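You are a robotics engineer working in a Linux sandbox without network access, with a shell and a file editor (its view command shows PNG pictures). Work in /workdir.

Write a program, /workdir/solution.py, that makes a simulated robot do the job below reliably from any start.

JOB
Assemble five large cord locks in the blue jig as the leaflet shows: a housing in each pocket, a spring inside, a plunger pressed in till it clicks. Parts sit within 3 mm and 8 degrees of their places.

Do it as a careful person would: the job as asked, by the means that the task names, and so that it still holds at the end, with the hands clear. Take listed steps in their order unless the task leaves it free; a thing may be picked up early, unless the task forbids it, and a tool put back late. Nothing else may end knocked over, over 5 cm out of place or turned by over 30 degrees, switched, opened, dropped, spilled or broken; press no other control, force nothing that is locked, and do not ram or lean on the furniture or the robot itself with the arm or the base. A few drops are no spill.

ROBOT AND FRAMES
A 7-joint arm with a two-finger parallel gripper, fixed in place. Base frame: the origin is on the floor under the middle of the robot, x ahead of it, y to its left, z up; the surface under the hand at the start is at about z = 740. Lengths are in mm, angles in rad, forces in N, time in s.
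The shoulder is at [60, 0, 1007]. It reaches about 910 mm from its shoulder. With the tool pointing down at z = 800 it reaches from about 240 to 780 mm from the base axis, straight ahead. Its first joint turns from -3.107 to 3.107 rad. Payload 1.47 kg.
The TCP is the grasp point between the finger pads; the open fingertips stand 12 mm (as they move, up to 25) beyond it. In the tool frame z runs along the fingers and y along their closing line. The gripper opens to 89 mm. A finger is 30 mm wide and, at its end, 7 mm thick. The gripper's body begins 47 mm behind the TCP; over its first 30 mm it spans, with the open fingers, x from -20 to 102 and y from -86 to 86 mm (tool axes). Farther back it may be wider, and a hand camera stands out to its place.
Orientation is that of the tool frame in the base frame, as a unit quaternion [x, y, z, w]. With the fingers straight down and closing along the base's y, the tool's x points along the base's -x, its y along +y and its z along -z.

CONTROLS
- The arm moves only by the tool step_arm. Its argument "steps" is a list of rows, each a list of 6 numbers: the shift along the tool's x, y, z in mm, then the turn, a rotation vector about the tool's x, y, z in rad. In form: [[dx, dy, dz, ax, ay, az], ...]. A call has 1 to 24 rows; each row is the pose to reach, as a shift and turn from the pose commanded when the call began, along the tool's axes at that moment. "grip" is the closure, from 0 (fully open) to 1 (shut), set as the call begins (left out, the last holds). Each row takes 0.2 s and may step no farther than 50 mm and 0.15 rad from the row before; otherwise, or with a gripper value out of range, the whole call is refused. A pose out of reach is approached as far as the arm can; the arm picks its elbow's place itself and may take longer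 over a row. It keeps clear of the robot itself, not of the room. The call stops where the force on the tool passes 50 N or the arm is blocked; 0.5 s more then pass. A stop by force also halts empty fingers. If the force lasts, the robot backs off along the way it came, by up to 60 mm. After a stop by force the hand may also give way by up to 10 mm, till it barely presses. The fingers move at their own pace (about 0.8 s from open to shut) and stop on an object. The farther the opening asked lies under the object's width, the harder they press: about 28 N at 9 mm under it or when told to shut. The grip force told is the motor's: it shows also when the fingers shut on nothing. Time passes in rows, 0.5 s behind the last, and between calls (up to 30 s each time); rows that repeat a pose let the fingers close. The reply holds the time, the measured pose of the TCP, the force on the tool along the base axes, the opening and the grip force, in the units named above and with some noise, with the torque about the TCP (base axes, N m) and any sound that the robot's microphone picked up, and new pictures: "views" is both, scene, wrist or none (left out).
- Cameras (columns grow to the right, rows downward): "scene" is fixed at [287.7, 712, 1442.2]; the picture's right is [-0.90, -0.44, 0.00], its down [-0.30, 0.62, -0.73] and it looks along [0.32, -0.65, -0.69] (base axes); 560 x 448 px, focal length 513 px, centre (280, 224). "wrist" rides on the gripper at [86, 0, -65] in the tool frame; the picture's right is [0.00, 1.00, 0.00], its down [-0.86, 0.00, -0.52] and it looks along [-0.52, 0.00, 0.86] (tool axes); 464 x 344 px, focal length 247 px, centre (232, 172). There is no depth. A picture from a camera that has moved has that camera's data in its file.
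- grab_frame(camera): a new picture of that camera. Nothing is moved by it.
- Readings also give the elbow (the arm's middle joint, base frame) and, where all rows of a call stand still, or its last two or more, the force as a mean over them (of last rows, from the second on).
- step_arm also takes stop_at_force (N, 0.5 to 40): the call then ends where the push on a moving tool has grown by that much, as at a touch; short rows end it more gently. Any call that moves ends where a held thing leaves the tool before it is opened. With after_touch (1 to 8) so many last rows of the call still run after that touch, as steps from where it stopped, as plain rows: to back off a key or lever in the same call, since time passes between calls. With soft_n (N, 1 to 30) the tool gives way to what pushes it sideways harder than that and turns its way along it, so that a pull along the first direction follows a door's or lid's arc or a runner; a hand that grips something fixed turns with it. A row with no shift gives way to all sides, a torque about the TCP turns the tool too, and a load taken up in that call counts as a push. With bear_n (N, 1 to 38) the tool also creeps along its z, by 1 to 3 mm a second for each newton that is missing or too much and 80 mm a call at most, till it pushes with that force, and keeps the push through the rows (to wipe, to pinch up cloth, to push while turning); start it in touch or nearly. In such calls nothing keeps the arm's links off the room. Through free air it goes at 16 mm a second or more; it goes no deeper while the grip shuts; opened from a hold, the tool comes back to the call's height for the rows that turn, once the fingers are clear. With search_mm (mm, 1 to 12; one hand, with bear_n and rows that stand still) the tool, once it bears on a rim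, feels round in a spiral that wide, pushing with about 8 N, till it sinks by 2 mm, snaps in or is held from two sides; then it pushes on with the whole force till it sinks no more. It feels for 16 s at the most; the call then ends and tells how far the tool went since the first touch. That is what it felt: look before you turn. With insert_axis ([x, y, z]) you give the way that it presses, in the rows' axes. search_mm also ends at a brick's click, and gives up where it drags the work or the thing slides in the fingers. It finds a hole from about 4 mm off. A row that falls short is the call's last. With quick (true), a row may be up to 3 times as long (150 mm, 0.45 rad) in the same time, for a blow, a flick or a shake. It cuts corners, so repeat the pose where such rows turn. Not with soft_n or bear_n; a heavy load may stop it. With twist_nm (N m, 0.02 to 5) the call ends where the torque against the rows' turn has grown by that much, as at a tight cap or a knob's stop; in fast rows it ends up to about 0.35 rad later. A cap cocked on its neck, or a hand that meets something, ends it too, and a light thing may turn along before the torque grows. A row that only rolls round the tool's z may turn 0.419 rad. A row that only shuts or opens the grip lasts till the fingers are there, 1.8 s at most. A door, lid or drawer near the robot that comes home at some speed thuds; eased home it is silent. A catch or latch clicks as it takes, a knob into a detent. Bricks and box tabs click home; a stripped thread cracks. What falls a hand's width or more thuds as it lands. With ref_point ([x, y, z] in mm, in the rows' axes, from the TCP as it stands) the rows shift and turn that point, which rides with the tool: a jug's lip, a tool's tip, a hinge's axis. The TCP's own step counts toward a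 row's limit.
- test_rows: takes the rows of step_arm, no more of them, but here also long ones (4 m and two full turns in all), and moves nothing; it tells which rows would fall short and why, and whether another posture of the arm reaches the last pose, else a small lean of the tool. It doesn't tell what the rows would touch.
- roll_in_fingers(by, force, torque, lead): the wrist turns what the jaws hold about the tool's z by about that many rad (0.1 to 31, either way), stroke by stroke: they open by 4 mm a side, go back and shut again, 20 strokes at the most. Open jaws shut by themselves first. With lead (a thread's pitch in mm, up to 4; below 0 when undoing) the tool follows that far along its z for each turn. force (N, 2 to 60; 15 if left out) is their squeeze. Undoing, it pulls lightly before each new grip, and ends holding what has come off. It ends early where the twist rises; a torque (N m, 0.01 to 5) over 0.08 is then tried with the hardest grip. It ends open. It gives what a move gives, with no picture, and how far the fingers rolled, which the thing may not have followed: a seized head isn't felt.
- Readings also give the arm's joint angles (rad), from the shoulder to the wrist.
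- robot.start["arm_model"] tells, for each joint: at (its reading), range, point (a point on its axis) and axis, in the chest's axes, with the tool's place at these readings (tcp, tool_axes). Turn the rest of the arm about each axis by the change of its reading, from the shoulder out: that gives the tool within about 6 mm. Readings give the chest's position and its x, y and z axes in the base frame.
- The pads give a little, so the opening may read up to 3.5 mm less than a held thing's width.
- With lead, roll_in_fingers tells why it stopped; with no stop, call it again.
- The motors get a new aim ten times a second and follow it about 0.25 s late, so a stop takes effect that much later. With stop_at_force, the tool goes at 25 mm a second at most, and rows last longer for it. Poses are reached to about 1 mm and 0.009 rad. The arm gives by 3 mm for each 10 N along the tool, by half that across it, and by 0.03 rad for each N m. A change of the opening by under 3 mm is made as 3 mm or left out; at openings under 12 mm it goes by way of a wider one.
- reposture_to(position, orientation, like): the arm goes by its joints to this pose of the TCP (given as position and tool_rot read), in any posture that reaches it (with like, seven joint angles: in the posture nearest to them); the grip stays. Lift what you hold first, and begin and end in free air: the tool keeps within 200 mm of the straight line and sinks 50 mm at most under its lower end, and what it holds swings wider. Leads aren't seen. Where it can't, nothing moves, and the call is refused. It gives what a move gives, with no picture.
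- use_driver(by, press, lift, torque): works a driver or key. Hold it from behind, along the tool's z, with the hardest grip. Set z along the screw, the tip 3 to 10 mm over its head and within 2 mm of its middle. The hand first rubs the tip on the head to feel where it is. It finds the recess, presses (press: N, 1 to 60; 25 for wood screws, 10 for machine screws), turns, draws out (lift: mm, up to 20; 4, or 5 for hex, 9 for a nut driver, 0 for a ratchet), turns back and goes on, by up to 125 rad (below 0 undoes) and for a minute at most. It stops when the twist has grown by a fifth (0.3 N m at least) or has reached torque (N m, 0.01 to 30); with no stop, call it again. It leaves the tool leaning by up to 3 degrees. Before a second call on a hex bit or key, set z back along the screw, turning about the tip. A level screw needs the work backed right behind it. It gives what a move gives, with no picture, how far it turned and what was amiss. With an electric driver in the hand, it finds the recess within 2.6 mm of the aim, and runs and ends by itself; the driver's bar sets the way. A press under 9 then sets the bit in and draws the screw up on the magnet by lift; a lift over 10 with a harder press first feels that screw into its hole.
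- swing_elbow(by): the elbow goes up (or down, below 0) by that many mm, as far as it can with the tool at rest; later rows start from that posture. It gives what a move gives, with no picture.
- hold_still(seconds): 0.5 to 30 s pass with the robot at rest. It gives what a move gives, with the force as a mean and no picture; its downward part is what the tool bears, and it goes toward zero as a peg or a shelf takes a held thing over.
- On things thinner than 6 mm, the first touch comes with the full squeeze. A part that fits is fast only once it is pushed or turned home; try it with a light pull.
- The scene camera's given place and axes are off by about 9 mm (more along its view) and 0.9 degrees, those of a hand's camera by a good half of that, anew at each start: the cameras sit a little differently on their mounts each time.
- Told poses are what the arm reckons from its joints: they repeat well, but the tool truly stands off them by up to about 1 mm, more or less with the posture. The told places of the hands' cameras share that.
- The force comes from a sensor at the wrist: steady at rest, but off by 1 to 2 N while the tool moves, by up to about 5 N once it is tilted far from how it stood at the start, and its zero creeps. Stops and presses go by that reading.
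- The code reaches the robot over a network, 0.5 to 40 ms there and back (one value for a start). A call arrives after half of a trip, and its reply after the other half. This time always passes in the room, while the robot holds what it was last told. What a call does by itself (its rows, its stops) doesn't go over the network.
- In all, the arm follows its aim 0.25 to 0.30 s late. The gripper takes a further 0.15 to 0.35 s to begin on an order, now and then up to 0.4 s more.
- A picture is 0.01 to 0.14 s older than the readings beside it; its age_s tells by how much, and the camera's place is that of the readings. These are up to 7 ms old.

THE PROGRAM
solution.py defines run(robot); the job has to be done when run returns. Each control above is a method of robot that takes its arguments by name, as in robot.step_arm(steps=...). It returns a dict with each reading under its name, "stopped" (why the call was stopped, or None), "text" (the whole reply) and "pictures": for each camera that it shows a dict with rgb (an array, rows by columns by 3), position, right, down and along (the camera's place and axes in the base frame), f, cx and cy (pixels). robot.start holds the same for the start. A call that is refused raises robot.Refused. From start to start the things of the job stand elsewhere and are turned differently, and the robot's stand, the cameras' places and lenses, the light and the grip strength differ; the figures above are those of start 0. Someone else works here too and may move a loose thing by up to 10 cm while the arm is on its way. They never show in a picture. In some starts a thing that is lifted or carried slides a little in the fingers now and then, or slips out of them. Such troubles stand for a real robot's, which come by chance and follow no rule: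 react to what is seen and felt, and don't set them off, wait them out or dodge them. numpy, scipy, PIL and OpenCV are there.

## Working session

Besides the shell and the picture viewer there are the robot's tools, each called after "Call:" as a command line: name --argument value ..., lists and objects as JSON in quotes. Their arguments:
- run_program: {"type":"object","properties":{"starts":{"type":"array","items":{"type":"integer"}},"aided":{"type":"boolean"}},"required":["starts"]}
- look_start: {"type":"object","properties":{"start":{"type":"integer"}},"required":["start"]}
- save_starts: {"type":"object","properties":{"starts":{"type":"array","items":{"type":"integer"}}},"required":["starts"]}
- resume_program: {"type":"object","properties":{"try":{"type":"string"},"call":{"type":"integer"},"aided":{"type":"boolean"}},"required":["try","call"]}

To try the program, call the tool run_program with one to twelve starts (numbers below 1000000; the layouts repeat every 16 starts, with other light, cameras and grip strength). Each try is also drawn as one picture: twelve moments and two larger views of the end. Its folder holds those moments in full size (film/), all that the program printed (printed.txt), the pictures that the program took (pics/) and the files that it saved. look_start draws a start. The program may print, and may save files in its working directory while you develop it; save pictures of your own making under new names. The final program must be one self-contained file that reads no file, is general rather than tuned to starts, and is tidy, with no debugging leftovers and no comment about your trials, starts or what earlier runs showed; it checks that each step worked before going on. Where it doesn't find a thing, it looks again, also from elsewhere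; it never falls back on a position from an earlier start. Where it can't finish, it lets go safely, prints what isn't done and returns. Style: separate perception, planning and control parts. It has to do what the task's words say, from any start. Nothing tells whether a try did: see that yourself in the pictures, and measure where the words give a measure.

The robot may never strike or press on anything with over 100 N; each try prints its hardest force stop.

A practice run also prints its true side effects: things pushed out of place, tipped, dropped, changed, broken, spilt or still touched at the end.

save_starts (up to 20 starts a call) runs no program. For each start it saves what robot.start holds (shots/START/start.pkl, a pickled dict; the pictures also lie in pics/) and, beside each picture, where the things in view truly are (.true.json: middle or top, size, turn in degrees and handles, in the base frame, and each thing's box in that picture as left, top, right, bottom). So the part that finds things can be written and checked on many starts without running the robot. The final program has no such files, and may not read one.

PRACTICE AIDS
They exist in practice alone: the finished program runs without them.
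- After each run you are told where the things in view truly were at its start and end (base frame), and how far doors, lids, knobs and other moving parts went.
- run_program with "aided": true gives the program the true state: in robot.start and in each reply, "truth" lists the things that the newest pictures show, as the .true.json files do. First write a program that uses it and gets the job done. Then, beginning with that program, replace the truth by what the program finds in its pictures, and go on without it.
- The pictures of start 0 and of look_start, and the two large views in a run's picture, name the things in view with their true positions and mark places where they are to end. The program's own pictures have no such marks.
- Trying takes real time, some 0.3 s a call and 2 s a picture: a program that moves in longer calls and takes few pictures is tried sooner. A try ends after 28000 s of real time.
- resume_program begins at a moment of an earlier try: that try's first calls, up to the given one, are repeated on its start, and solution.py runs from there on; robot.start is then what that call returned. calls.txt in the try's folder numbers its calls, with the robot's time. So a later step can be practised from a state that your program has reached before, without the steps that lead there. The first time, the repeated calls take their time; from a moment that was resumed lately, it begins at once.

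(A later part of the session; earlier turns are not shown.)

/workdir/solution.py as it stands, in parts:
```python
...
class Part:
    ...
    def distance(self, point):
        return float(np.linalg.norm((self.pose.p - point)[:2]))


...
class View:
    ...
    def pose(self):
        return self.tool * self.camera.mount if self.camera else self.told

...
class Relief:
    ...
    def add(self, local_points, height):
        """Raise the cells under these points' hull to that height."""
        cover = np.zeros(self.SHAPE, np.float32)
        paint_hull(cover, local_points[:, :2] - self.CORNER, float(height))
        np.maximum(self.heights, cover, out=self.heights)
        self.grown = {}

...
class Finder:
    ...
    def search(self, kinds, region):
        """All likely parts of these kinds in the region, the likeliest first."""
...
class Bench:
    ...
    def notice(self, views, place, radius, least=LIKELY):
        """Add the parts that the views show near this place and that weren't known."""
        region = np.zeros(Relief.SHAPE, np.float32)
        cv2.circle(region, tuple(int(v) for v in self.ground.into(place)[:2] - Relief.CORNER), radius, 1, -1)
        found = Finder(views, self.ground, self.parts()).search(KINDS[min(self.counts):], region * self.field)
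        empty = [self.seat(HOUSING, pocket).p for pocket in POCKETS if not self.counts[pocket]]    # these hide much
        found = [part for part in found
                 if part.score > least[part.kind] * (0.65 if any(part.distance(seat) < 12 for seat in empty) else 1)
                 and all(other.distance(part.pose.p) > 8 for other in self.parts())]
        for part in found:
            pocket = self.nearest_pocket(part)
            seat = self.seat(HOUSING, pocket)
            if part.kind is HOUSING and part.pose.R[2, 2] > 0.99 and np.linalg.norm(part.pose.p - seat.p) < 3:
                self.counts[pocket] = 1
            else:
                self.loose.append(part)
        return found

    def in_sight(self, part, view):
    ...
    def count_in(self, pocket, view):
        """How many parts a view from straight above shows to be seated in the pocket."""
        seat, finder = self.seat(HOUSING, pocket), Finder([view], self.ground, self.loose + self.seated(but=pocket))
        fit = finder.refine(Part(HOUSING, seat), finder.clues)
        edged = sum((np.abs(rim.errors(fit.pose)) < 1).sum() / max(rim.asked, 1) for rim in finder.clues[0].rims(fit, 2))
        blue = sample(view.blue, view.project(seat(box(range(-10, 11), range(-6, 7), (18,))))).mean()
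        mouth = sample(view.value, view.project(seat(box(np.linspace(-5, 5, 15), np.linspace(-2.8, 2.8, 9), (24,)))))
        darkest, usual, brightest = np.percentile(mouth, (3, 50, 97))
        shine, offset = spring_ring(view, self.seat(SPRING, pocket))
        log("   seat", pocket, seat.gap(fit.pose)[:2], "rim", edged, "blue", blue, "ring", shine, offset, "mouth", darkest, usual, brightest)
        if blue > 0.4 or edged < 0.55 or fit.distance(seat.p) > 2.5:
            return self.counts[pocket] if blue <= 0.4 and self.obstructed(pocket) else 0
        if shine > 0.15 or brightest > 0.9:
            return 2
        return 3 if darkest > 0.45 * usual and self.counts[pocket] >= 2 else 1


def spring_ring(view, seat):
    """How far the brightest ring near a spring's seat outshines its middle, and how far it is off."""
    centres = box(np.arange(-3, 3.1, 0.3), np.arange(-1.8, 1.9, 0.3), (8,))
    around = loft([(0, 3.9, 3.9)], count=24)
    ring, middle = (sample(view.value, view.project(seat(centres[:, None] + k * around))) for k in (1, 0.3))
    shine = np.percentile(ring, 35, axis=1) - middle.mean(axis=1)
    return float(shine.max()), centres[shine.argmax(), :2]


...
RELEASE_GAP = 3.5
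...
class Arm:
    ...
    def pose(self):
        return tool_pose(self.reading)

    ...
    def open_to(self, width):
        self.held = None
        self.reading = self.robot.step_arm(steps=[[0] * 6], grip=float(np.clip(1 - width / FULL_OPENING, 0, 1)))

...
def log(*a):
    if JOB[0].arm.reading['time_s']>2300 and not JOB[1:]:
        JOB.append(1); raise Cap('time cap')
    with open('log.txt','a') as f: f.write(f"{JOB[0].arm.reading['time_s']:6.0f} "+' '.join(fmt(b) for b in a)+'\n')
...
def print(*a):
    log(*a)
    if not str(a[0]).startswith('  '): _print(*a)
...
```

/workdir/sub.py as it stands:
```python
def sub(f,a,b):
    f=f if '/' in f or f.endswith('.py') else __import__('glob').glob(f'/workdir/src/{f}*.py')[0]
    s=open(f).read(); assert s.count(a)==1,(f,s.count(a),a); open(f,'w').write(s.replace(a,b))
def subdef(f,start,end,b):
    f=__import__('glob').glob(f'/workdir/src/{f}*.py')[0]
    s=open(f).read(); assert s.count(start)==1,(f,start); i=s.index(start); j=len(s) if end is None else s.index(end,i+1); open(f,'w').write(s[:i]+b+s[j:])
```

```bash
cd /workdir && cat src/26_parts.py src/30_kinematics.py
```

```text
# ======================================================================
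# Perception: the parts
# ======================================================================

SIDEWAYS = np.array([[math.cos(a), math.sin(a)] for a in np.radians(np.arange(-87, 88, 6))])
ALL_TURNS = np.array([rot_z(2.4 * k) @ rot_y(math.acos(1 - (k + 0.5) / 60)) @ rot_z(spin * math.pi / 9)
                      for k in range(120) for spin in range(9)])    # spread evenly, up to a half turn about z
LOOSE = (3, 3, 2, 0.4, 0.4, 0.5)     # how far a leaning part may be from its guess


class Clues:
    """What one view says about parts, with the ground and the known parts allowed for."""

    def __init__(self, view, ground, known=()):
        self.view, self.table = view, ground.frame.p[2]
        self.ground = ground.seen_from(view)
        self.open = view.unmasked * (1 - cv2.dilate(cover(view, known), disc(3)))
        tabs = cv2.dilate(((self.ground > 0) & (self.ground < POCKET_FLOOR)).astype(np.uint8), disc(5))
        self.maps = {}
        for shiny, like, trust in ((False, view.dark, self.open), (True, view.wire, self.open * (1 - tabs))):
            doubt = np.where(self.ground > 5, np.float32(0.45), np.float32(1))    # raised ground may hide a part
            votes = cv2.copyMakeBorder(((like - (1 - like) * doubt) * trust)[1:-1, 1:], 1, 1, 1, 0, cv2.BORDER_CONSTANT)
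            self.maps[shiny] = like, trust, np.cumsum(votes, axis=1)

    def likeness(self, kind):
        return self.maps[kind is SPRING][0]

    def trust(self, kind):
        return self.maps[kind is SPRING][1]

    def running_votes(self, kind):
        """Sums along each row of +1 where the picture looks like this kind and -1 where it doesn't."""
        return self.maps[kind is SPRING][2]

    def sight(self, points):
        """The share of these points that nothing known hides."""
        return self.shown(points).mean()

    def shown(self, points):
        uv = self.view.project(points)
        return (sample(self.open, uv) > 0.99) & (sample(self.ground, uv) < points[:, 2] - self.table + 2.5)

    def gains(self, kind, turns, places):
        """The votes, in square mm, under the part's silhouette: a row for each
        orientation, a column for each place. Each row may have places of its own."""
        middle, uv = places.reshape(-1, 3).mean(axis=0), self.view.project(places).astype(np.float32)[..., None, :, :]
        total = 0
        for piece in kind.bulk:
            outlines = self.view.project(piece @ turns.transpose(0, 2, 1) + middle) - self.view.project(middle)
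            top, bottom = outlines[..., 1].min(axis=1), outlines[..., 1].max(axis=1)
            count = 6 + int((bottom - top).max() / 4)
            ys = top[:, None] + (bottom - top)[:, None] * (np.arange(count) + 0.5) / count
            for side in (-1, 1):
                extents = (outlines @ (SIDEWAYS * (side, 1)).T).max(axis=1)
                xs = side * ((extents[:, None] - ys[..., None] * SIDEWAYS[:, 1]) / SIDEWAYS[:, 0]).min(axis=2)
                ends = np.stack([xs - 0.5, ys], axis=-1).astype(np.float32)[:, :, None] + uv
                sums = sample(self.running_votes(kind), ends, border=cv2.BORDER_REPLICATE).sum(axis=1)
                total = total + side * sums * ((bottom - top) / count)[:, None]
        return total / self.view.scale(middle) ** 2

    def edges(self, part, reach):
        """Matches for the part's outline."""
        points, normals = outline_points(self.view, [part.pose(piece) for piece in part.kind.pieces], 2)
        shown = self.shown(points) & (sample(self.open, self.view.project(points) + 2 * normals) > 0.99)
        image, least = (-self.view.lines, 0.1) if part.kind is SPRING else (self.view.lightness, 0.06)
        return EdgeMatch(self.view, part.pose.inverse()(points[shown]), self.view.project(points[shown]),
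                         normals[shown], image, reach, least)

    def openings(self, part):
        """For each opening that faces the camera: its middle, and points and normals of its rim."""
        eye = part.pose.inverse()(self.view.pose.p)
        for rim, normal in part.kind.openings:
            if unit(eye - rim[0]) @ normal > 0.45:
                points, normals = outline_points(self.view, [part.pose(rim)], 2)
                shown = self.shown(points)
                yield part.pose(rim.mean(axis=0)), points[shown], normals[shown]

    def rims(self, part, reach):
        """Matches for the rims of the part's openings."""
        return [EdgeMatch(self.view, part.pose.inverse()(points), self.view.project(points), normals,
                          self.view.value, reach, 0.03) for _, points, normals in self.openings(part)]

    def tally(self, part):
        """Hits and tries of four tests: edges on the outline, openings darker than
        their rims, the kind's look within the outline, and that look beyond it."""
        view, sums = self.view, np.zeros((4, 2))
        match = self.edges(part, 2)
        sums[0] = (np.abs(match.errors(part.pose)) < 1.2).sum(), match.asked
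        for middle, points, _ in self.openings(part):
            inner, outer = (sample(view.value, view.project(middle + k * (points - middle))) for k in (0.6, 1.2))
            sums[1] += (inner < 0.85 * outer).sum(), len(points)
        points, normals = outline_points(view, [part.pose(piece) for piece in part.kind.pieces], 2)
        inner = part.pose.p + (points - part.pose.p) * np.resize([0.3, 0.55, 0.8], (len(points), 1))
        for row, uv, use in ((2, view.project(inner), self.shown(points)), (3, view.project(points) + 4 * normals, 1)):
            trust = sample(self.trust(part.kind), uv) * use
            sums[row] = sample(self.likeness(part.kind), uv) @ trust, trust.sum()
        return sums


class Finder:
    """Finds parts in a set of views and fits their models to them."""

    def __init__(self, views, ground, known=()):
        self.ground, self.support = ground, ground.with_parts(known)
        self.clues = [Clues(view, ground, known) for view in views]

    def best_clues(self, place, count=5):
        """The views that show this place most closely and most wholly."""
        probes = place + box((-10, 0, 10), (-10, 0, 10), (0, 12))
        sights = [(clues.sight(probes), clues) for clues in self.clues]
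        sights.sort(key=lambda pair: -pair[0] ** 2 * pair[1].view.scale(place))
        return [clues for sight, clues in sights[:count] if sight > 0.3]

    def spots(self, kind, region):
        """Places in the region (a mask of cells) where the views agree on something of this kind's look."""
        ground, merit = self.ground, np.zeros(Relief.SHAPE, np.float32)
        for height in (5, 12, 19, 27):
            weights = (clues.trust(kind) * (clues.ground < height) for clues in self.clues)
            share, count = ground.mosaic([c.view for c in self.clues], [c.likeness(kind) for c in self.clues],
                                         weights, height)
            share *= (ground.heights < height) & (ground.heights > height - 22)
            merit = np.maximum(merit, cv2.GaussianBlur(share * np.minimum(count / 1.5, 1), (0, 0), 2.5))
        merit *= region
        spots = []
        while merit.max() > (0.3 if kind is SPRING else 0.5) and len(spots) < 45:
            y, x = np.unravel_index(merit.argmax(), merit.shape)
            spots.append(ground.frame([*(ground.CORNER + (x, y)), ground.heights[y, x] + 5]))
            cv2.circle(merit, (int(x), int(y)), 13 if kind is SPRING else 17, 0, -1)
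        return spots

    def guesses(self, kinds, place, clues, radius=12):
        """For each kind and way to rest, the pose near the place that covers the most votes."""
        ground, found = self.ground, []
        pitch = 1.0 if kinds[0] is SPRING else 1.5
        grid = place + box(*[np.arange(-radius, radius + 0.1, pitch)] * 2, (0,))
        lowest, highest = ground.under(grid), ground.under(grid, 2)
        for level in np.unique(lowest):
            spots = grid[(lowest == level) & (highest < level + 4.5)]
            if len(spots) * pitch ** 2 < 40:
                continue
            for kind in kinds:
                for rest in kind.rests:
                    spots[:, 2] = level + kind.lift(rest)
                    turns = np.array([rot_z(yaw) @ rest for yaw in kind.yaws(rest)])
                    gains = sum(c.gains(kind, turns, spots) for c in clues) / len(clues)
                    i, j = np.unravel_index(gains.argmax(), gains.shape)
                    found.append(Part(kind, Pose(spots[j], turns[i]), gains[i, j]))
        return sorted(found, key=lambda part: -part.score)

    def tumbles(self, kind, place, clues, radius=10):
        """Guesses for a part that has fallen and may lean any way: the best few that differ."""
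        grid = place + box(*[np.arange(-radius, radius + 0.1, 2)] * 2, (0,))
        skin = np.vstack([kind.vertices[::3 if kind is HOUSING else 1] * (0.9, 0.9, share) for share in (0.95, 0.6, 0.2)])
        places = np.array([grid - UP * self.support.headrooms(grid, skin @ R.T)[:, None] for R in ALL_TURNS])
        batches = np.array_split(np.arange(len(ALL_TURNS)), 8)
        gains = np.vstack([sum(c.gains(kind, ALL_TURNS[k], places[k]) for c in clues) for k in batches]) / len(clues)
        found = []
        for i in np.argsort(-gains.max(axis=1))[:100]:
            if all(np.abs(np.diag(ALL_TURNS[i].T @ other.pose.R)).min() < 0.87 for other in found):
                found.append(Part(kind, Pose(places[i, gains[i].argmax()], ALL_TURNS[i]), gains[i].max()))
        return found[:5]

    def refine(self, part, clues, give=(3, 3, 0.3, 0.01, 0.01, 0.5), reaches=(3.5, 2.5, 2)):
        """The part moved onto the edges; `give` says how far each coordinate may be off."""
        start, step = part.pose, np.zeros(6)
        for reach in reaches:
            now = Part(part.kind, start.nudged(step * SMALL_TURNS))
            matches = [match for c in clues for match in [c.edges(now, reach)] + c.rims(now, min(reach, 2.5))]
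            step = solve(lambda x: np.concatenate([m.errors(start.nudged(x * SMALL_TURNS)) for m in matches]),
                         step, reach / 3, 2.5 * SMALL_TURNS / give)
        part = Part(part.kind, start.nudged(step * SMALL_TURNS))
        part.score = self.rate(part, clues)
        return part

    @staticmethod
    def rate(part, clues):
        """Near 1 if the silhouette is filled, stands free and has edges and openings where it should."""
        sums = sum(c.tally(part) for c in clues)
        edged, opened, filled, spilt = (sums[:, 0] + (0, 3, 0, 0)) / (sums[:, 1] + 5)
        part.detail = edged, opened, filled, spilt
        return float(edged * (filled - 0.5 * spilt) + 0.4 * (opened - 0.6))

    def improve(self, fit, clues):
        """The fit, or a better one with the part the other way round or leaning."""
        if fit.kind is not SPRING:
            twin = self.refine(fit.end_for_end(), clues)
            fit = twin if twin.score > fit.score + (0.1 if twin.pose.R[2, 2] < -0.5 else 0.0) else fit
        if self.ground.headroom(fit.vertices, 6) < -1 and fit.score < 0.9:
            leaning = self.refine(fit, clues, LOOSE, (4, 3, 2.5, 2))
            fit = leaning if leaning.score > fit.score + 0.12 else fit
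        return fit

    def fit_fallen(self, kinds, place, clues):
        """The best fits of a part that may lean any way."""
        guesses = [guess for kind in kinds for guess in self.tumbles(kind, place, clues[:4])]
        least = 0.7 * max(max(guess.score for guess in guesses), 0)
        starts = [start for guess in guesses if guess.score > least for start in (guess, guess.end_for_end())]
        fits = [self.refine(start, clues, LOOSE, (5, 4, 3)) for start in starts]
        return [self.refine(fit, clues, LOOSE, (3, 2)) for fit in sorted(fits, key=lambda fit: -fit.score)[:3]]

    def identify(self, kinds, place, radius=12):
        """The part of one of these kinds that best explains the views near the place, or None."""
        clues = self.best_clues(place)
        guesses = self.guesses(kinds, place, clues[:4], radius) if clues else []
        fits = [self.refine(guess, clues) for guess in guesses[:4] if guess.score > max(0, 0.7 * guesses[0].score)]
        if not fits:
            return None
        fit = self.improve(max(fits, key=lambda part: part.score), clues)
        propped = self.support.under(fit.vertices, 6).max() > self.ground.frame.p[2] + 5
        if fit.kind is not SPRING and propped and fit.score < 0.7:
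            fallen = [other for other in self.fit_fallen(kinds, fit.pose.p, clues) if other.score > max(fit.score + 0.12, 0.6)]
            fit = max(fallen + [fit], key=lambda part: part.score)
        return fit

    def search(self, kinds, region):
        """All likely parts of these kinds in the region, the likeliest first."""
        found = []
        for alike in ([k for k in kinds if k is not SPRING], [k for k in kinds if k is SPRING]):
            for place in self.spots(alike[0], region) if alike else ():
                if not any(np.linalg.norm((part.pose.p - place)[:2]) < 9 and part.score > 0.6 for part in found):
                    found += filter(None, [self.identify(alike, place)])
        kept = []
        for part in sorted(found, key=lambda part: -part.score):
            if all(np.linalg.norm((part.pose.p - other.pose.p)[:2]) > 0.5 * (part.kind.size[1] + other.kind.size[1]) for other in kept):
                kept.append(part)
        return kept
# ======================================================================
# Planning: postures and routes
# ======================================================================

class Kinematics:
    """The arm's joints: which posture reaches a pose, and which one the
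    controller, moving its joints as little as it can, gets to along a way."""

    LEVER = np.array([1, 1, 1, 250.0, 250.0, 250.0])
    SWIVEL_COST = np.array([0, 0, 1.0, 0, 0.35, 0, 0.03])

    def __init__(self, start):
        model = start["arm_model"]
        chest = Pose(start["chest position"], np.array(start["chest axes"]).T)
        self.at = np.array(model["at"])
        self.low, self.high = np.array(model["range"]).T
        self.points = chest(model["point"])
        self.axes = unit(np.array(model["axis"]) @ chest.R.T)
        self.tool = chest * Pose(model["tcp"], np.array(model["tool_axes"]).T)
        self.shoulder, elbow, wrist = self.points[[1, 3, 4]]
        self.stretch = np.linalg.norm(elbow - self.shoulder) + np.linalg.norm(wrist - elbow) - 4
        wrist = self.tool.inverse()(wrist)
        self.wrist_aside, self.wrist_back = math.hypot(wrist[0], wrist[1]), wrist[2]

    def forward(self, joints):
        """The tool's pose, the places of the joints and the Jacobian."""
        R, p = np.eye(3), np.zeros(3)
        axes, points = np.empty((7, 3)), np.empty((7, 3))
        for i, turn in enumerate(joints - self.at):
            axes[i], points[i] = R @ self.axes[i], R @ self.points[i] + p
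            R = R @ rot(self.axes[i] * turn)
            p = points[i] - R @ self.points[i]
        tool = Pose(p, R) * self.tool
        return tool, points, np.c_[np.cross(axes, tool.p - points), axes].T * self.LEVER[:, None]

    def outward(self, point):
        return heading(np.asarray(point)[:2] - self.shoulder[:2])

    def may_reach(self, pose):
        x, y, z = (self.shoulder - pose.p) @ pose.R
        return math.hypot(math.hypot(x, y) - self.wrist_aside, z - self.wrist_back) < self.stretch

    def awkwardness(self, joints):
        return float(self.SWIVEL_COST @ joints ** 2 + 12 * (self.past_comfort(joints) ** 2).sum())

    def nimble(self, joints):
        """False near postures from which the tool can't go every way."""
        return np.linalg.svd(self.forward(joints)[2], compute_uv=False)[-1] > 45

    def past_comfort(self, joints):
        return joints - np.clip(joints, self.low + 0.45, self.high - 0.45)

    def converge(self, joints, goal, steps, ease=0.0):
        """Joints that reach the goal, or None; `ease` slides them toward comfort."""
        for k in range(steps):
            tool, points, jacobian = self.forward(joints)
            miss = tool.gap(goal) * self.LEVER
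            easing = ease if k < steps - 8 else 0.0
            if np.abs(miss).max() < 0.3 and not easing:
                within = np.all(joints > self.low + 0.1) and np.all(joints < self.high - 0.1)
                return joints if within and np.linalg.norm(points[4] - self.shoulder) < self.stretch + 1 else None
            wish = -easing * (self.SWIVEL_COST * joints + 12 * self.past_comfort(joints))
            wish = np.clip(wish, -0.3, 0.3)
            step = wish + jacobian.T @ np.linalg.solve(jacobian @ jacobian.T + 4 * np.eye(6), miss - jacobian @ wish)
            joints = joints + step * min(1.0, 0.4 / (np.abs(step).max() + 1e-9))
        return None

    def posture(self, pose):
        """An easy, elbow-up posture for the pose, or None."""
        if not self.may_reach(pose):
            return None
        turn = self.outward(pose([0, 0, self.wrist_back]))
        roll = wrap(turn - heading(np.cross(UP, pose.R[:, 1])))
        best = None
        for swivel in (0.0, 0.8, -0.8):
            last = np.clip(wrap(roll - 0.5 * swivel), -2.6, 2.6)
            joints = self.converge(np.array([turn - 0.7 * swivel, 0.5, swivel, 1.7, 0, 0.8, last]), pose, 30, 0.6)
            if joints is not None and (best is None or self.awkwardness(joints) < self.awkwardness(best)):
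                best = joints
            if best is not None and self.awkwardness(best) < 0.5:
                break
        return best if best is not None and self.awkwardness(best) < 2.2 else None

    def follow(self, joints, start, goal):
        """The postures along the straight way, or None where it can't be gone."""
        postures = []
        for pose in between(start, goal, 20.0, 0.07):
            before, joints = joints, self.converge(joints, pose, 8)
            if joints is None or np.abs(joints - before).max() > 0.35:
                return None
            postures.append(joints)
        return postures

    def sweep(self, first, last, depth=3):
        """Postures that lead to the last one by joint moves in which the tool hardly sags."""
        middle = (first + last) / 2
        place = (self.forward(first)[0].p + self.forward(last)[0].p) / 2
        if depth == 0 or self.forward(middle)[0].p[2] > place[2] - 25:
            return [last]
        for _ in range(4):
            tool, _, jacobian = self.forward(middle)
            middle[:4] += np.linalg.pinv(jacobian[:3, :4]) @ (place - tool.p)
        return self.sweep(first, middle, depth - 1) + self.sweep(middle, last, depth - 1)

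    def trace(self, first, last):
        """Poses of the tool along a joint move."""
        return [self.forward(joints)[0] for joints in np.linspace(first, last, 3 + int(np.abs(last - first).max() / 0.05))]

    def link_points(self, joints):
        """Points on the underside of the forearm and the wrist."""
        points = self.forward(joints)[1]
        centres = np.array([points[3], (points[3] + points[4]) / 2, points[4], (points[4] + points[6]) / 2, points[6]])
        around = 55 * unit(box((-1, 0, 1), (-1, 0, 1), (-1, -0.1)))
        return (centres[:, None] + around).reshape(-1, 3)


class Router:
    """Finds ways for the hand that keep clear of what stands on the bench."""

    EYE_SHIFTS = ((0, 0), (0, 25), (-35, 0), (35, 0), (-35, 35), (35, 30), (-80, 20), (70, 10), (70, 50),
                  (110, 20), (-80, 80), (150, 30), (200, 50), (200, 130))    # toward the robot, and up

    def __init__(self, kinematics):
        self.kinematics = kinematics

    def clear(self, postures, relief, load):
        for joints in postures:
            tool = self.kinematics.forward(joints)[0]
            if relief.headroom(np.vstack([tool(load), self.kinematics.link_points(joints)]), 8) < 6:
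                return False
        return True

    def routes(self, joints, start, goal, relief, load, then=None, lowest=0):
        """Ways up, across and down, the lowest first. Each is a list of legs
        (pose, posture); a leg without a posture is a straight line. `load` has
        the points of the hand and of what it holds, `then` is a pose to go on to."""
        arm = self.kinematics
        end = arm.posture(then or goal)
        if end is None:
            return
        if then is not None:
            end = (arm.follow(end, then, goal) or [end])[-1]
        for height in [TABLE_Z + h for h in (0, 75, 90, 105, 120, 140, 180, 240, 320) if h >= lowest]:
            first, second = (pose.shifted(UP * max(0.0, height - pose.p[2])) for pose in (start, goal))
            rise = arm.follow(joints, start, first)
            if rise is None:
                continue
            across = arm.follow(rise[-1], first, second)
            sink = across and arm.follow(across[-1], second, goal)
            if sink and arm.awkwardness(sink[-1]) < arm.awkwardness(end) + 0.35 \
                    and (then is None or arm.follow(sink[-1], goal, then)) and self.clear(across[::2], relief, load):
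                yield [(first, None), (second, None), (goal, None)]
            back = arm.follow(end, goal, second)
            if back and height >= TABLE_Z + 110:
                stops = arm.sweep(rise[-1], back[-1])
                passed = [q for a, b in zip(rise[-1:] + stops, stops)
                          for q in np.linspace(a, b, 4 + int(np.abs(b - a).max() / 0.08))]
                if self.clear(passed, relief, np.vstack([load, load + (0, 0, 15)])):
                    yield [(first, None), *[(arm.forward(q)[0], q) for q in stops[:-1]], (second, back[-1]), (goal, None)]

    def viewpoint(self, target, eye, relief, mount, load, yaw=None, overhead=False):
        """A pose from which the hand camera, at `eye` or as near there as may be, has the target
        in view beyond the fingers. For a view from `overhead` the hand turns rather than shifts."""
        arm = self.kinematics
        outward = arm.outward(target)
        look_angle = math.atan2(-mount.R[0, 2], mount.R[2, 2])
        if overhead:
            options = itertools.product(((0, 0), (0, 30), (0, 60)), outward + np.array([0, 0.8, -0.8]), (0.17, 0.3, 0.42))
        else:
            options = itertools.product(self.EYE_SHIFTS, ([] if yaw is None else [yaw]) + [outward], (0.17,))
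        for (back, up), facing, above_centre in options:
            place = eye - back * rot_z(outward)[:, 0] + up * UP
            ray = (target - place) @ rot_z(facing)
            R = hand_axes(facing, look_angle + math.atan2(ray[0], -ray[2]) - above_centre)
            pose = Pose(place - R @ mount.p, R)
            joints = arm.posture(pose) if relief.headroom(pose(load), 8) > 8 else None
            if joints is not None and arm.nimble(joints) and self.clear([joints], relief, load):
                return pose
        return None
```

```bash
cd /workdir && cat sub.py && grep -n "RELEASE_GAP\|jig_offset\|spring_ring\|\.notice(" src/*.py t_*.py replay.py devlib2.py | head -40; python3 -c "import pyflakes" ; python3 -c "import pylint"; python3 -c "import pycodestyle"; awk '{ if (length($0)>120) c++ } END {print c}' src/*.py
```

```text
def sub(f,a,b):
    f=f if '/' in f or f.endswith('.py') else __import__('glob').glob(f'/workdir/src/{f}*.py')[0]
    s=open(f).read(); assert s.count(a)==1,(f,s.count(a),a); open(f,'w').write(s.replace(a,b))
def subdef(f,start,end,b):
    f=__import__('glob').glob(f'/workdir/src/{f}*.py')[0]
    s=open(f).read(); assert s.count(start)==1,(f,start); i=s.index(start); j=len(s) if end is None else s.index(end,i+1); open(f,'w').write(s[:i]+b+s[j:])
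src/22_jig.py:116:def jig_offset(view, jig):
src/28_world.py:27:        self.notice(views, self.jig.p, 600)
src/28_world.py:109:        shine, offset = spring_ring(view, self.seat(SPRING, pocket))
src/28_world.py:118:def spring_ring(view, seat):
src/32_grasps.py:7:RELEASE_GAP = 3.5
src/32_grasps.py:122:            room = self.planner.room(carry(cheapest[:, :3]), carry.R @ self.R, (self.grip.width + 2 * RELEASE_GAP,), 1)
src/50_handling.py:89:        arm.open_to(arm.held + 2 * RELEASE_GAP + 1)
src/60_job.py:79:            found = self.bench.notice(views, place, radius + 10)
src/60_job.py:93:            self.bench.notice(views, place, 70, SURE)
src/60_job.py:232:            arm.open_to(arm.held + 2 * RELEASE_GAP)
t_kept2.py:7:        print(r['what'],spring_ring(v,jig*Pose([POCKET_XS[p],0,18])),np.percentile(head,[3,50,97]))
t_off.py:10:            print(run[-8:],i,'part',(t['centre']-P.p)[:2],'housing',(h['centre']-w['target'][0])[:2],'yaw',t['yaw'],h['yaw'],'tilt',t['tilt'],'jigoff',jig_offset(kview(r),jig))
21Traceback (most recent call last):
  File "<string>", line 1, in <module>
    import pyflakes
ModuleNotFoundError: No module named 'pyflakes'
Traceback (most recent call last):
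  File "<string>", line 1, in <module>
    import pylint
ModuleNotFoundError: No module named 'pylint'
Traceback (most recent call last):
  File "<string>", line 1, in <module>
    import pycodestyle
ModuleNotFoundError: No module named 'pycodestyle'
```

```bash
cd /workdir && cp -r src v/src_022b && python3 - <<'P'
from sub import *
sub('32','RELEASE_GAP = 3.5\n','RELEASE_GAP = 4.0                    # how far each finger opens to let go\n')
sub('50','arm.open_to(arm.held + 2 * RELEASE_GAP + 1)','arm.open_to(arm.held + 2 * RELEASE_GAP)')
subdef('22','\n\ndef jig_offset',None,'')
sub('28','shine, offset = spring_ring(','shine = spring_ring(')
sub('28','"ring", shine, offset, ','"ring", shine, ')
sub('28','''outshines its middle, and how far it is off."""''','''outshines its middle."""''')
sub('28','''    shine = np.percentile(ring, 35, axis=1) - middle.mean(axis=1)
    return float(shine.max()), centres[shine.argmax(), :2]''','''    return float((np.percentile(ring, 35, axis=1) - middle.mean(axis=1)).max())''')
sub('28','''                self.loose.append(part)
        return found
''','''                self.loose.append(part)
''')
sub('60','''            found = self.bench.notice(views, place, radius + 10)
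            log("near", [(p.kind.name, p.pose.p, p.score) for p in found])''','''            self.bench.notice(views, place, radius + 10)
            log("near", [(p.kind.name, p.pose.p, p.score) for p in self.bench.loose if p.distance(place) < radius + 10])''')
P
cat > final.sh <<'E'
#!/bin/bash
# final.sh : the stripped, self-contained solution.py
cd /workdir
python3 - <<'P'
import glob,re,ast
parts=[open(f).read().strip('\n') for f in sorted(glob.glob('src/*.py'))]
lines=('\n\n\n'.join(parts)+'\n').split('\n')
out=[l for l in lines if not re.match(r'\s*(log|keep)\(',l) and 'part.detail' not in l]
s='\n'.join(out); ast.parse(s)
assert not re.search(r'\b(log|keep|describe)\(',s)
open('solution.py','w').write(s)
P
python3 lint.py solution.py
E
chmod +x final.sh
cat > lint.py <<'E'
import ast,sys,re,builtins,collections
s=open(sys.argv[1]).read(); t=ast.parse(s)
loads=collections.Counter(n.id for n in ast.walk(t) if isinstance(n,ast.Name) and isinstance(n.ctx,ast.Load))
attrs=collections.Counter(n.attr for n in ast.walk(t) if isinstance(n,ast.Attribute) and isinstance(n.ctx,ast.Load))
for n in ast.walk(t):
    if isinstance(n,(ast.FunctionDef,ast.ClassDef)) and not n.name.startswith('__') and not loads[n.name] and not attrs[n.name]: print('unused def',n.name,n.lineno)
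    if isinstance(n,ast.Attribute) and isinstance(n.ctx,ast.Store) and not attrs[n.attr]: print('unused attr',n.attr,n.lineno)
    if isinstance(n,ast.FunctionDef):
        used={m.id for m in ast.walk(n) if isinstance(m,ast.Name) and isinstance(m.ctx,ast.Load)}
        for m in ast.walk(n):
            if isinstance(m,ast.Name) and isinstance(m.ctx,ast.Store) and m.id not in used and m.id!='_': print('unused var',n.name,m.id,m.lineno)
        for a in n.args.args:
            if a.arg not in used and a.arg!='self': print('unused arg',n.name,a.arg)
defined=set(dir(builtins))
for n in ast.walk(t):
    if isinstance(n,ast.Name) and isinstance(n.ctx,ast.Store): defined.add(n.id)
    if isinstance(n,(ast.FunctionDef,ast.ClassDef)): defined.add(n.name)
    if isinstance(n,ast.arg): defined.add(n.arg)
    if isinstance(n,ast.alias): defined.add((n.asname or n.name).split('.')[0])
    if isinstance(n,ast.ExceptHandler) and n.name: defined.add(n.name)
print('undefined',[k for k in loads if k not in defined])
for n in t.body:
    if isinstance(n,ast.Assign):
        for m in ast.walk(n):
            if isinstance(m,ast.Name) and isinstance(m.ctx,ast.Store) and not loads[m.id] and not attrs[m.id]: print('unused const',m.id)
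    if isinstance(n,(ast.Import,ast.ImportFrom)):
        for a in n.names:
            if not loads[(a.asname or a.name)]: print('unused import',a.name)
print('lines',s.count('\n'),'long',[i+1 for i,l in enumerate(s.split('\n')) if len(l)>120])
E
./final.sh; awk 'length($0)>120 {print FILENAME":"FNR": "$0}' src/*.py | grep -v "log("
```

```text
unused def run 2186
unused arg let_go move
unused arg drag_part pocket
undefined []
unused const MOUTH_HEIGHT
lines 2193 long [407, 969, 1026, 1039, 1136, 1146, 1272, 1324, 1333, 1413, 1455, 1489, 1506, 1507, 1745, 1828, 1994, 2025, 2069]
src/20_views.py:132:         return np.minimum(cv2.GaussianBlur(ramp(fine, grain, grain + 0.04), (0, 0), 1.2) * ramp(smooth, 0.33, 0.48), 0.8)
src/26_parts.py:153:         skin = np.vstack([kind.vertices[::3 if kind is HOUSING else 1] * (0.9, 0.9, share) for share in (0.95, 0.6, 0.2)])
src/26_parts.py:211:             fallen = [other for other in self.fit_fallen(kinds, fit.pose.p, clues) if other.score > max(fit.score + 0.12, 0.6)]
src/26_parts.py:224:             if all(np.linalg.norm((part.pose.p - other.pose.p)[:2]) > 0.5 * (part.kind.size[1] + other.kind.size[1]) for other in kept):
src/28_world.py:93:                 fit = max(filter(None, [fit, finder.identify(alike or [part.kind], part.pose.p)]), key=lambda p: p.score)
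src/28_world.py:104:         edged = sum((np.abs(rim.errors(fit.pose)) < 1).sum() / max(rim.asked, 1) for rim in finder.clues[0].rims(fit, 2))
src/30_kinematics.py:107:         return [self.forward(joints)[0] for joints in np.linspace(first, last, 3 + int(np.abs(last - first).max() / 0.05))]
src/30_kinematics.py:159:                     yield [(first, None), *[(arm.forward(q)[0], q) for q in stops[:-1]], (second, back[-1]), (goal, None)]
src/30_kinematics.py:168:             options = itertools.product(((0, 0), (0, 30), (0, 60)), outward + np.array([0, 0.8, -0.8]), (0.17, 0.3, 0.42))
src/32_grasps.py:67:     return 0.5 * math.acos(min(1.0, -R[2, 2])) ** 2 + abs(R[2, 1]) + 0.01 * wrap(heading(R[:, 1]) + math.pi / 2 - outward) ** 4
src/32_grasps.py:109:             contacts = np.array([contact_quality(self.part.pose(patch), places[within], R, reach) for patch in grip.patches])
src/32_grasps.py:143:         return 1.5 * sum(np.linalg.norm(pose.p - other.p) < 35 and np.trace(pose.R.T @ other.R) > 2.87 for other in self.failed)
src/32_grasps.py:160:         fingers, body = (points[points[:, 2] < fingers[:, 2].min() + top] for points, top in ((fingers, 45), (body, 130)))
src/32_grasps.py:161:         return np.minimum(self.relief.headrooms(places, fingers, margin) - 1, self.relief.headrooms(places, body, 6) - 5)
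src/40_arm.py:108:             return bool(trace) and self.run_rows([pose for a, b in zip(stops, stops[1:]) for pose in between(a, b, 30, 0.12)])
src/50_handling.py:6: PROBES = [(0, 0), (0, -1.6), (0, 1.6), (1.7, 0), (-1.7, 0), (0, 0), (0, -3.2), (0, 3.2)]    # around a seat, in the jig's axes
src/60_job.py:43:             views = [self.pilot.look(jig([0, 0, JIG_SIZE[2]]), jig(eye), relief, yaw=away - turn) for eye, turn in JIG_LOOKS]
src/60_job.py:76:         views = list(filter(None, [self.look_at(place, offset) for offset in ((-35, -65, 230), (50, 0, 230), (-35, 65, 230))]))
src/60_job.py:124:             if bench.in_sight(part, last) and not all(bench.confirm(part, some, turned=False) for some in ([last], views + [last])):
```

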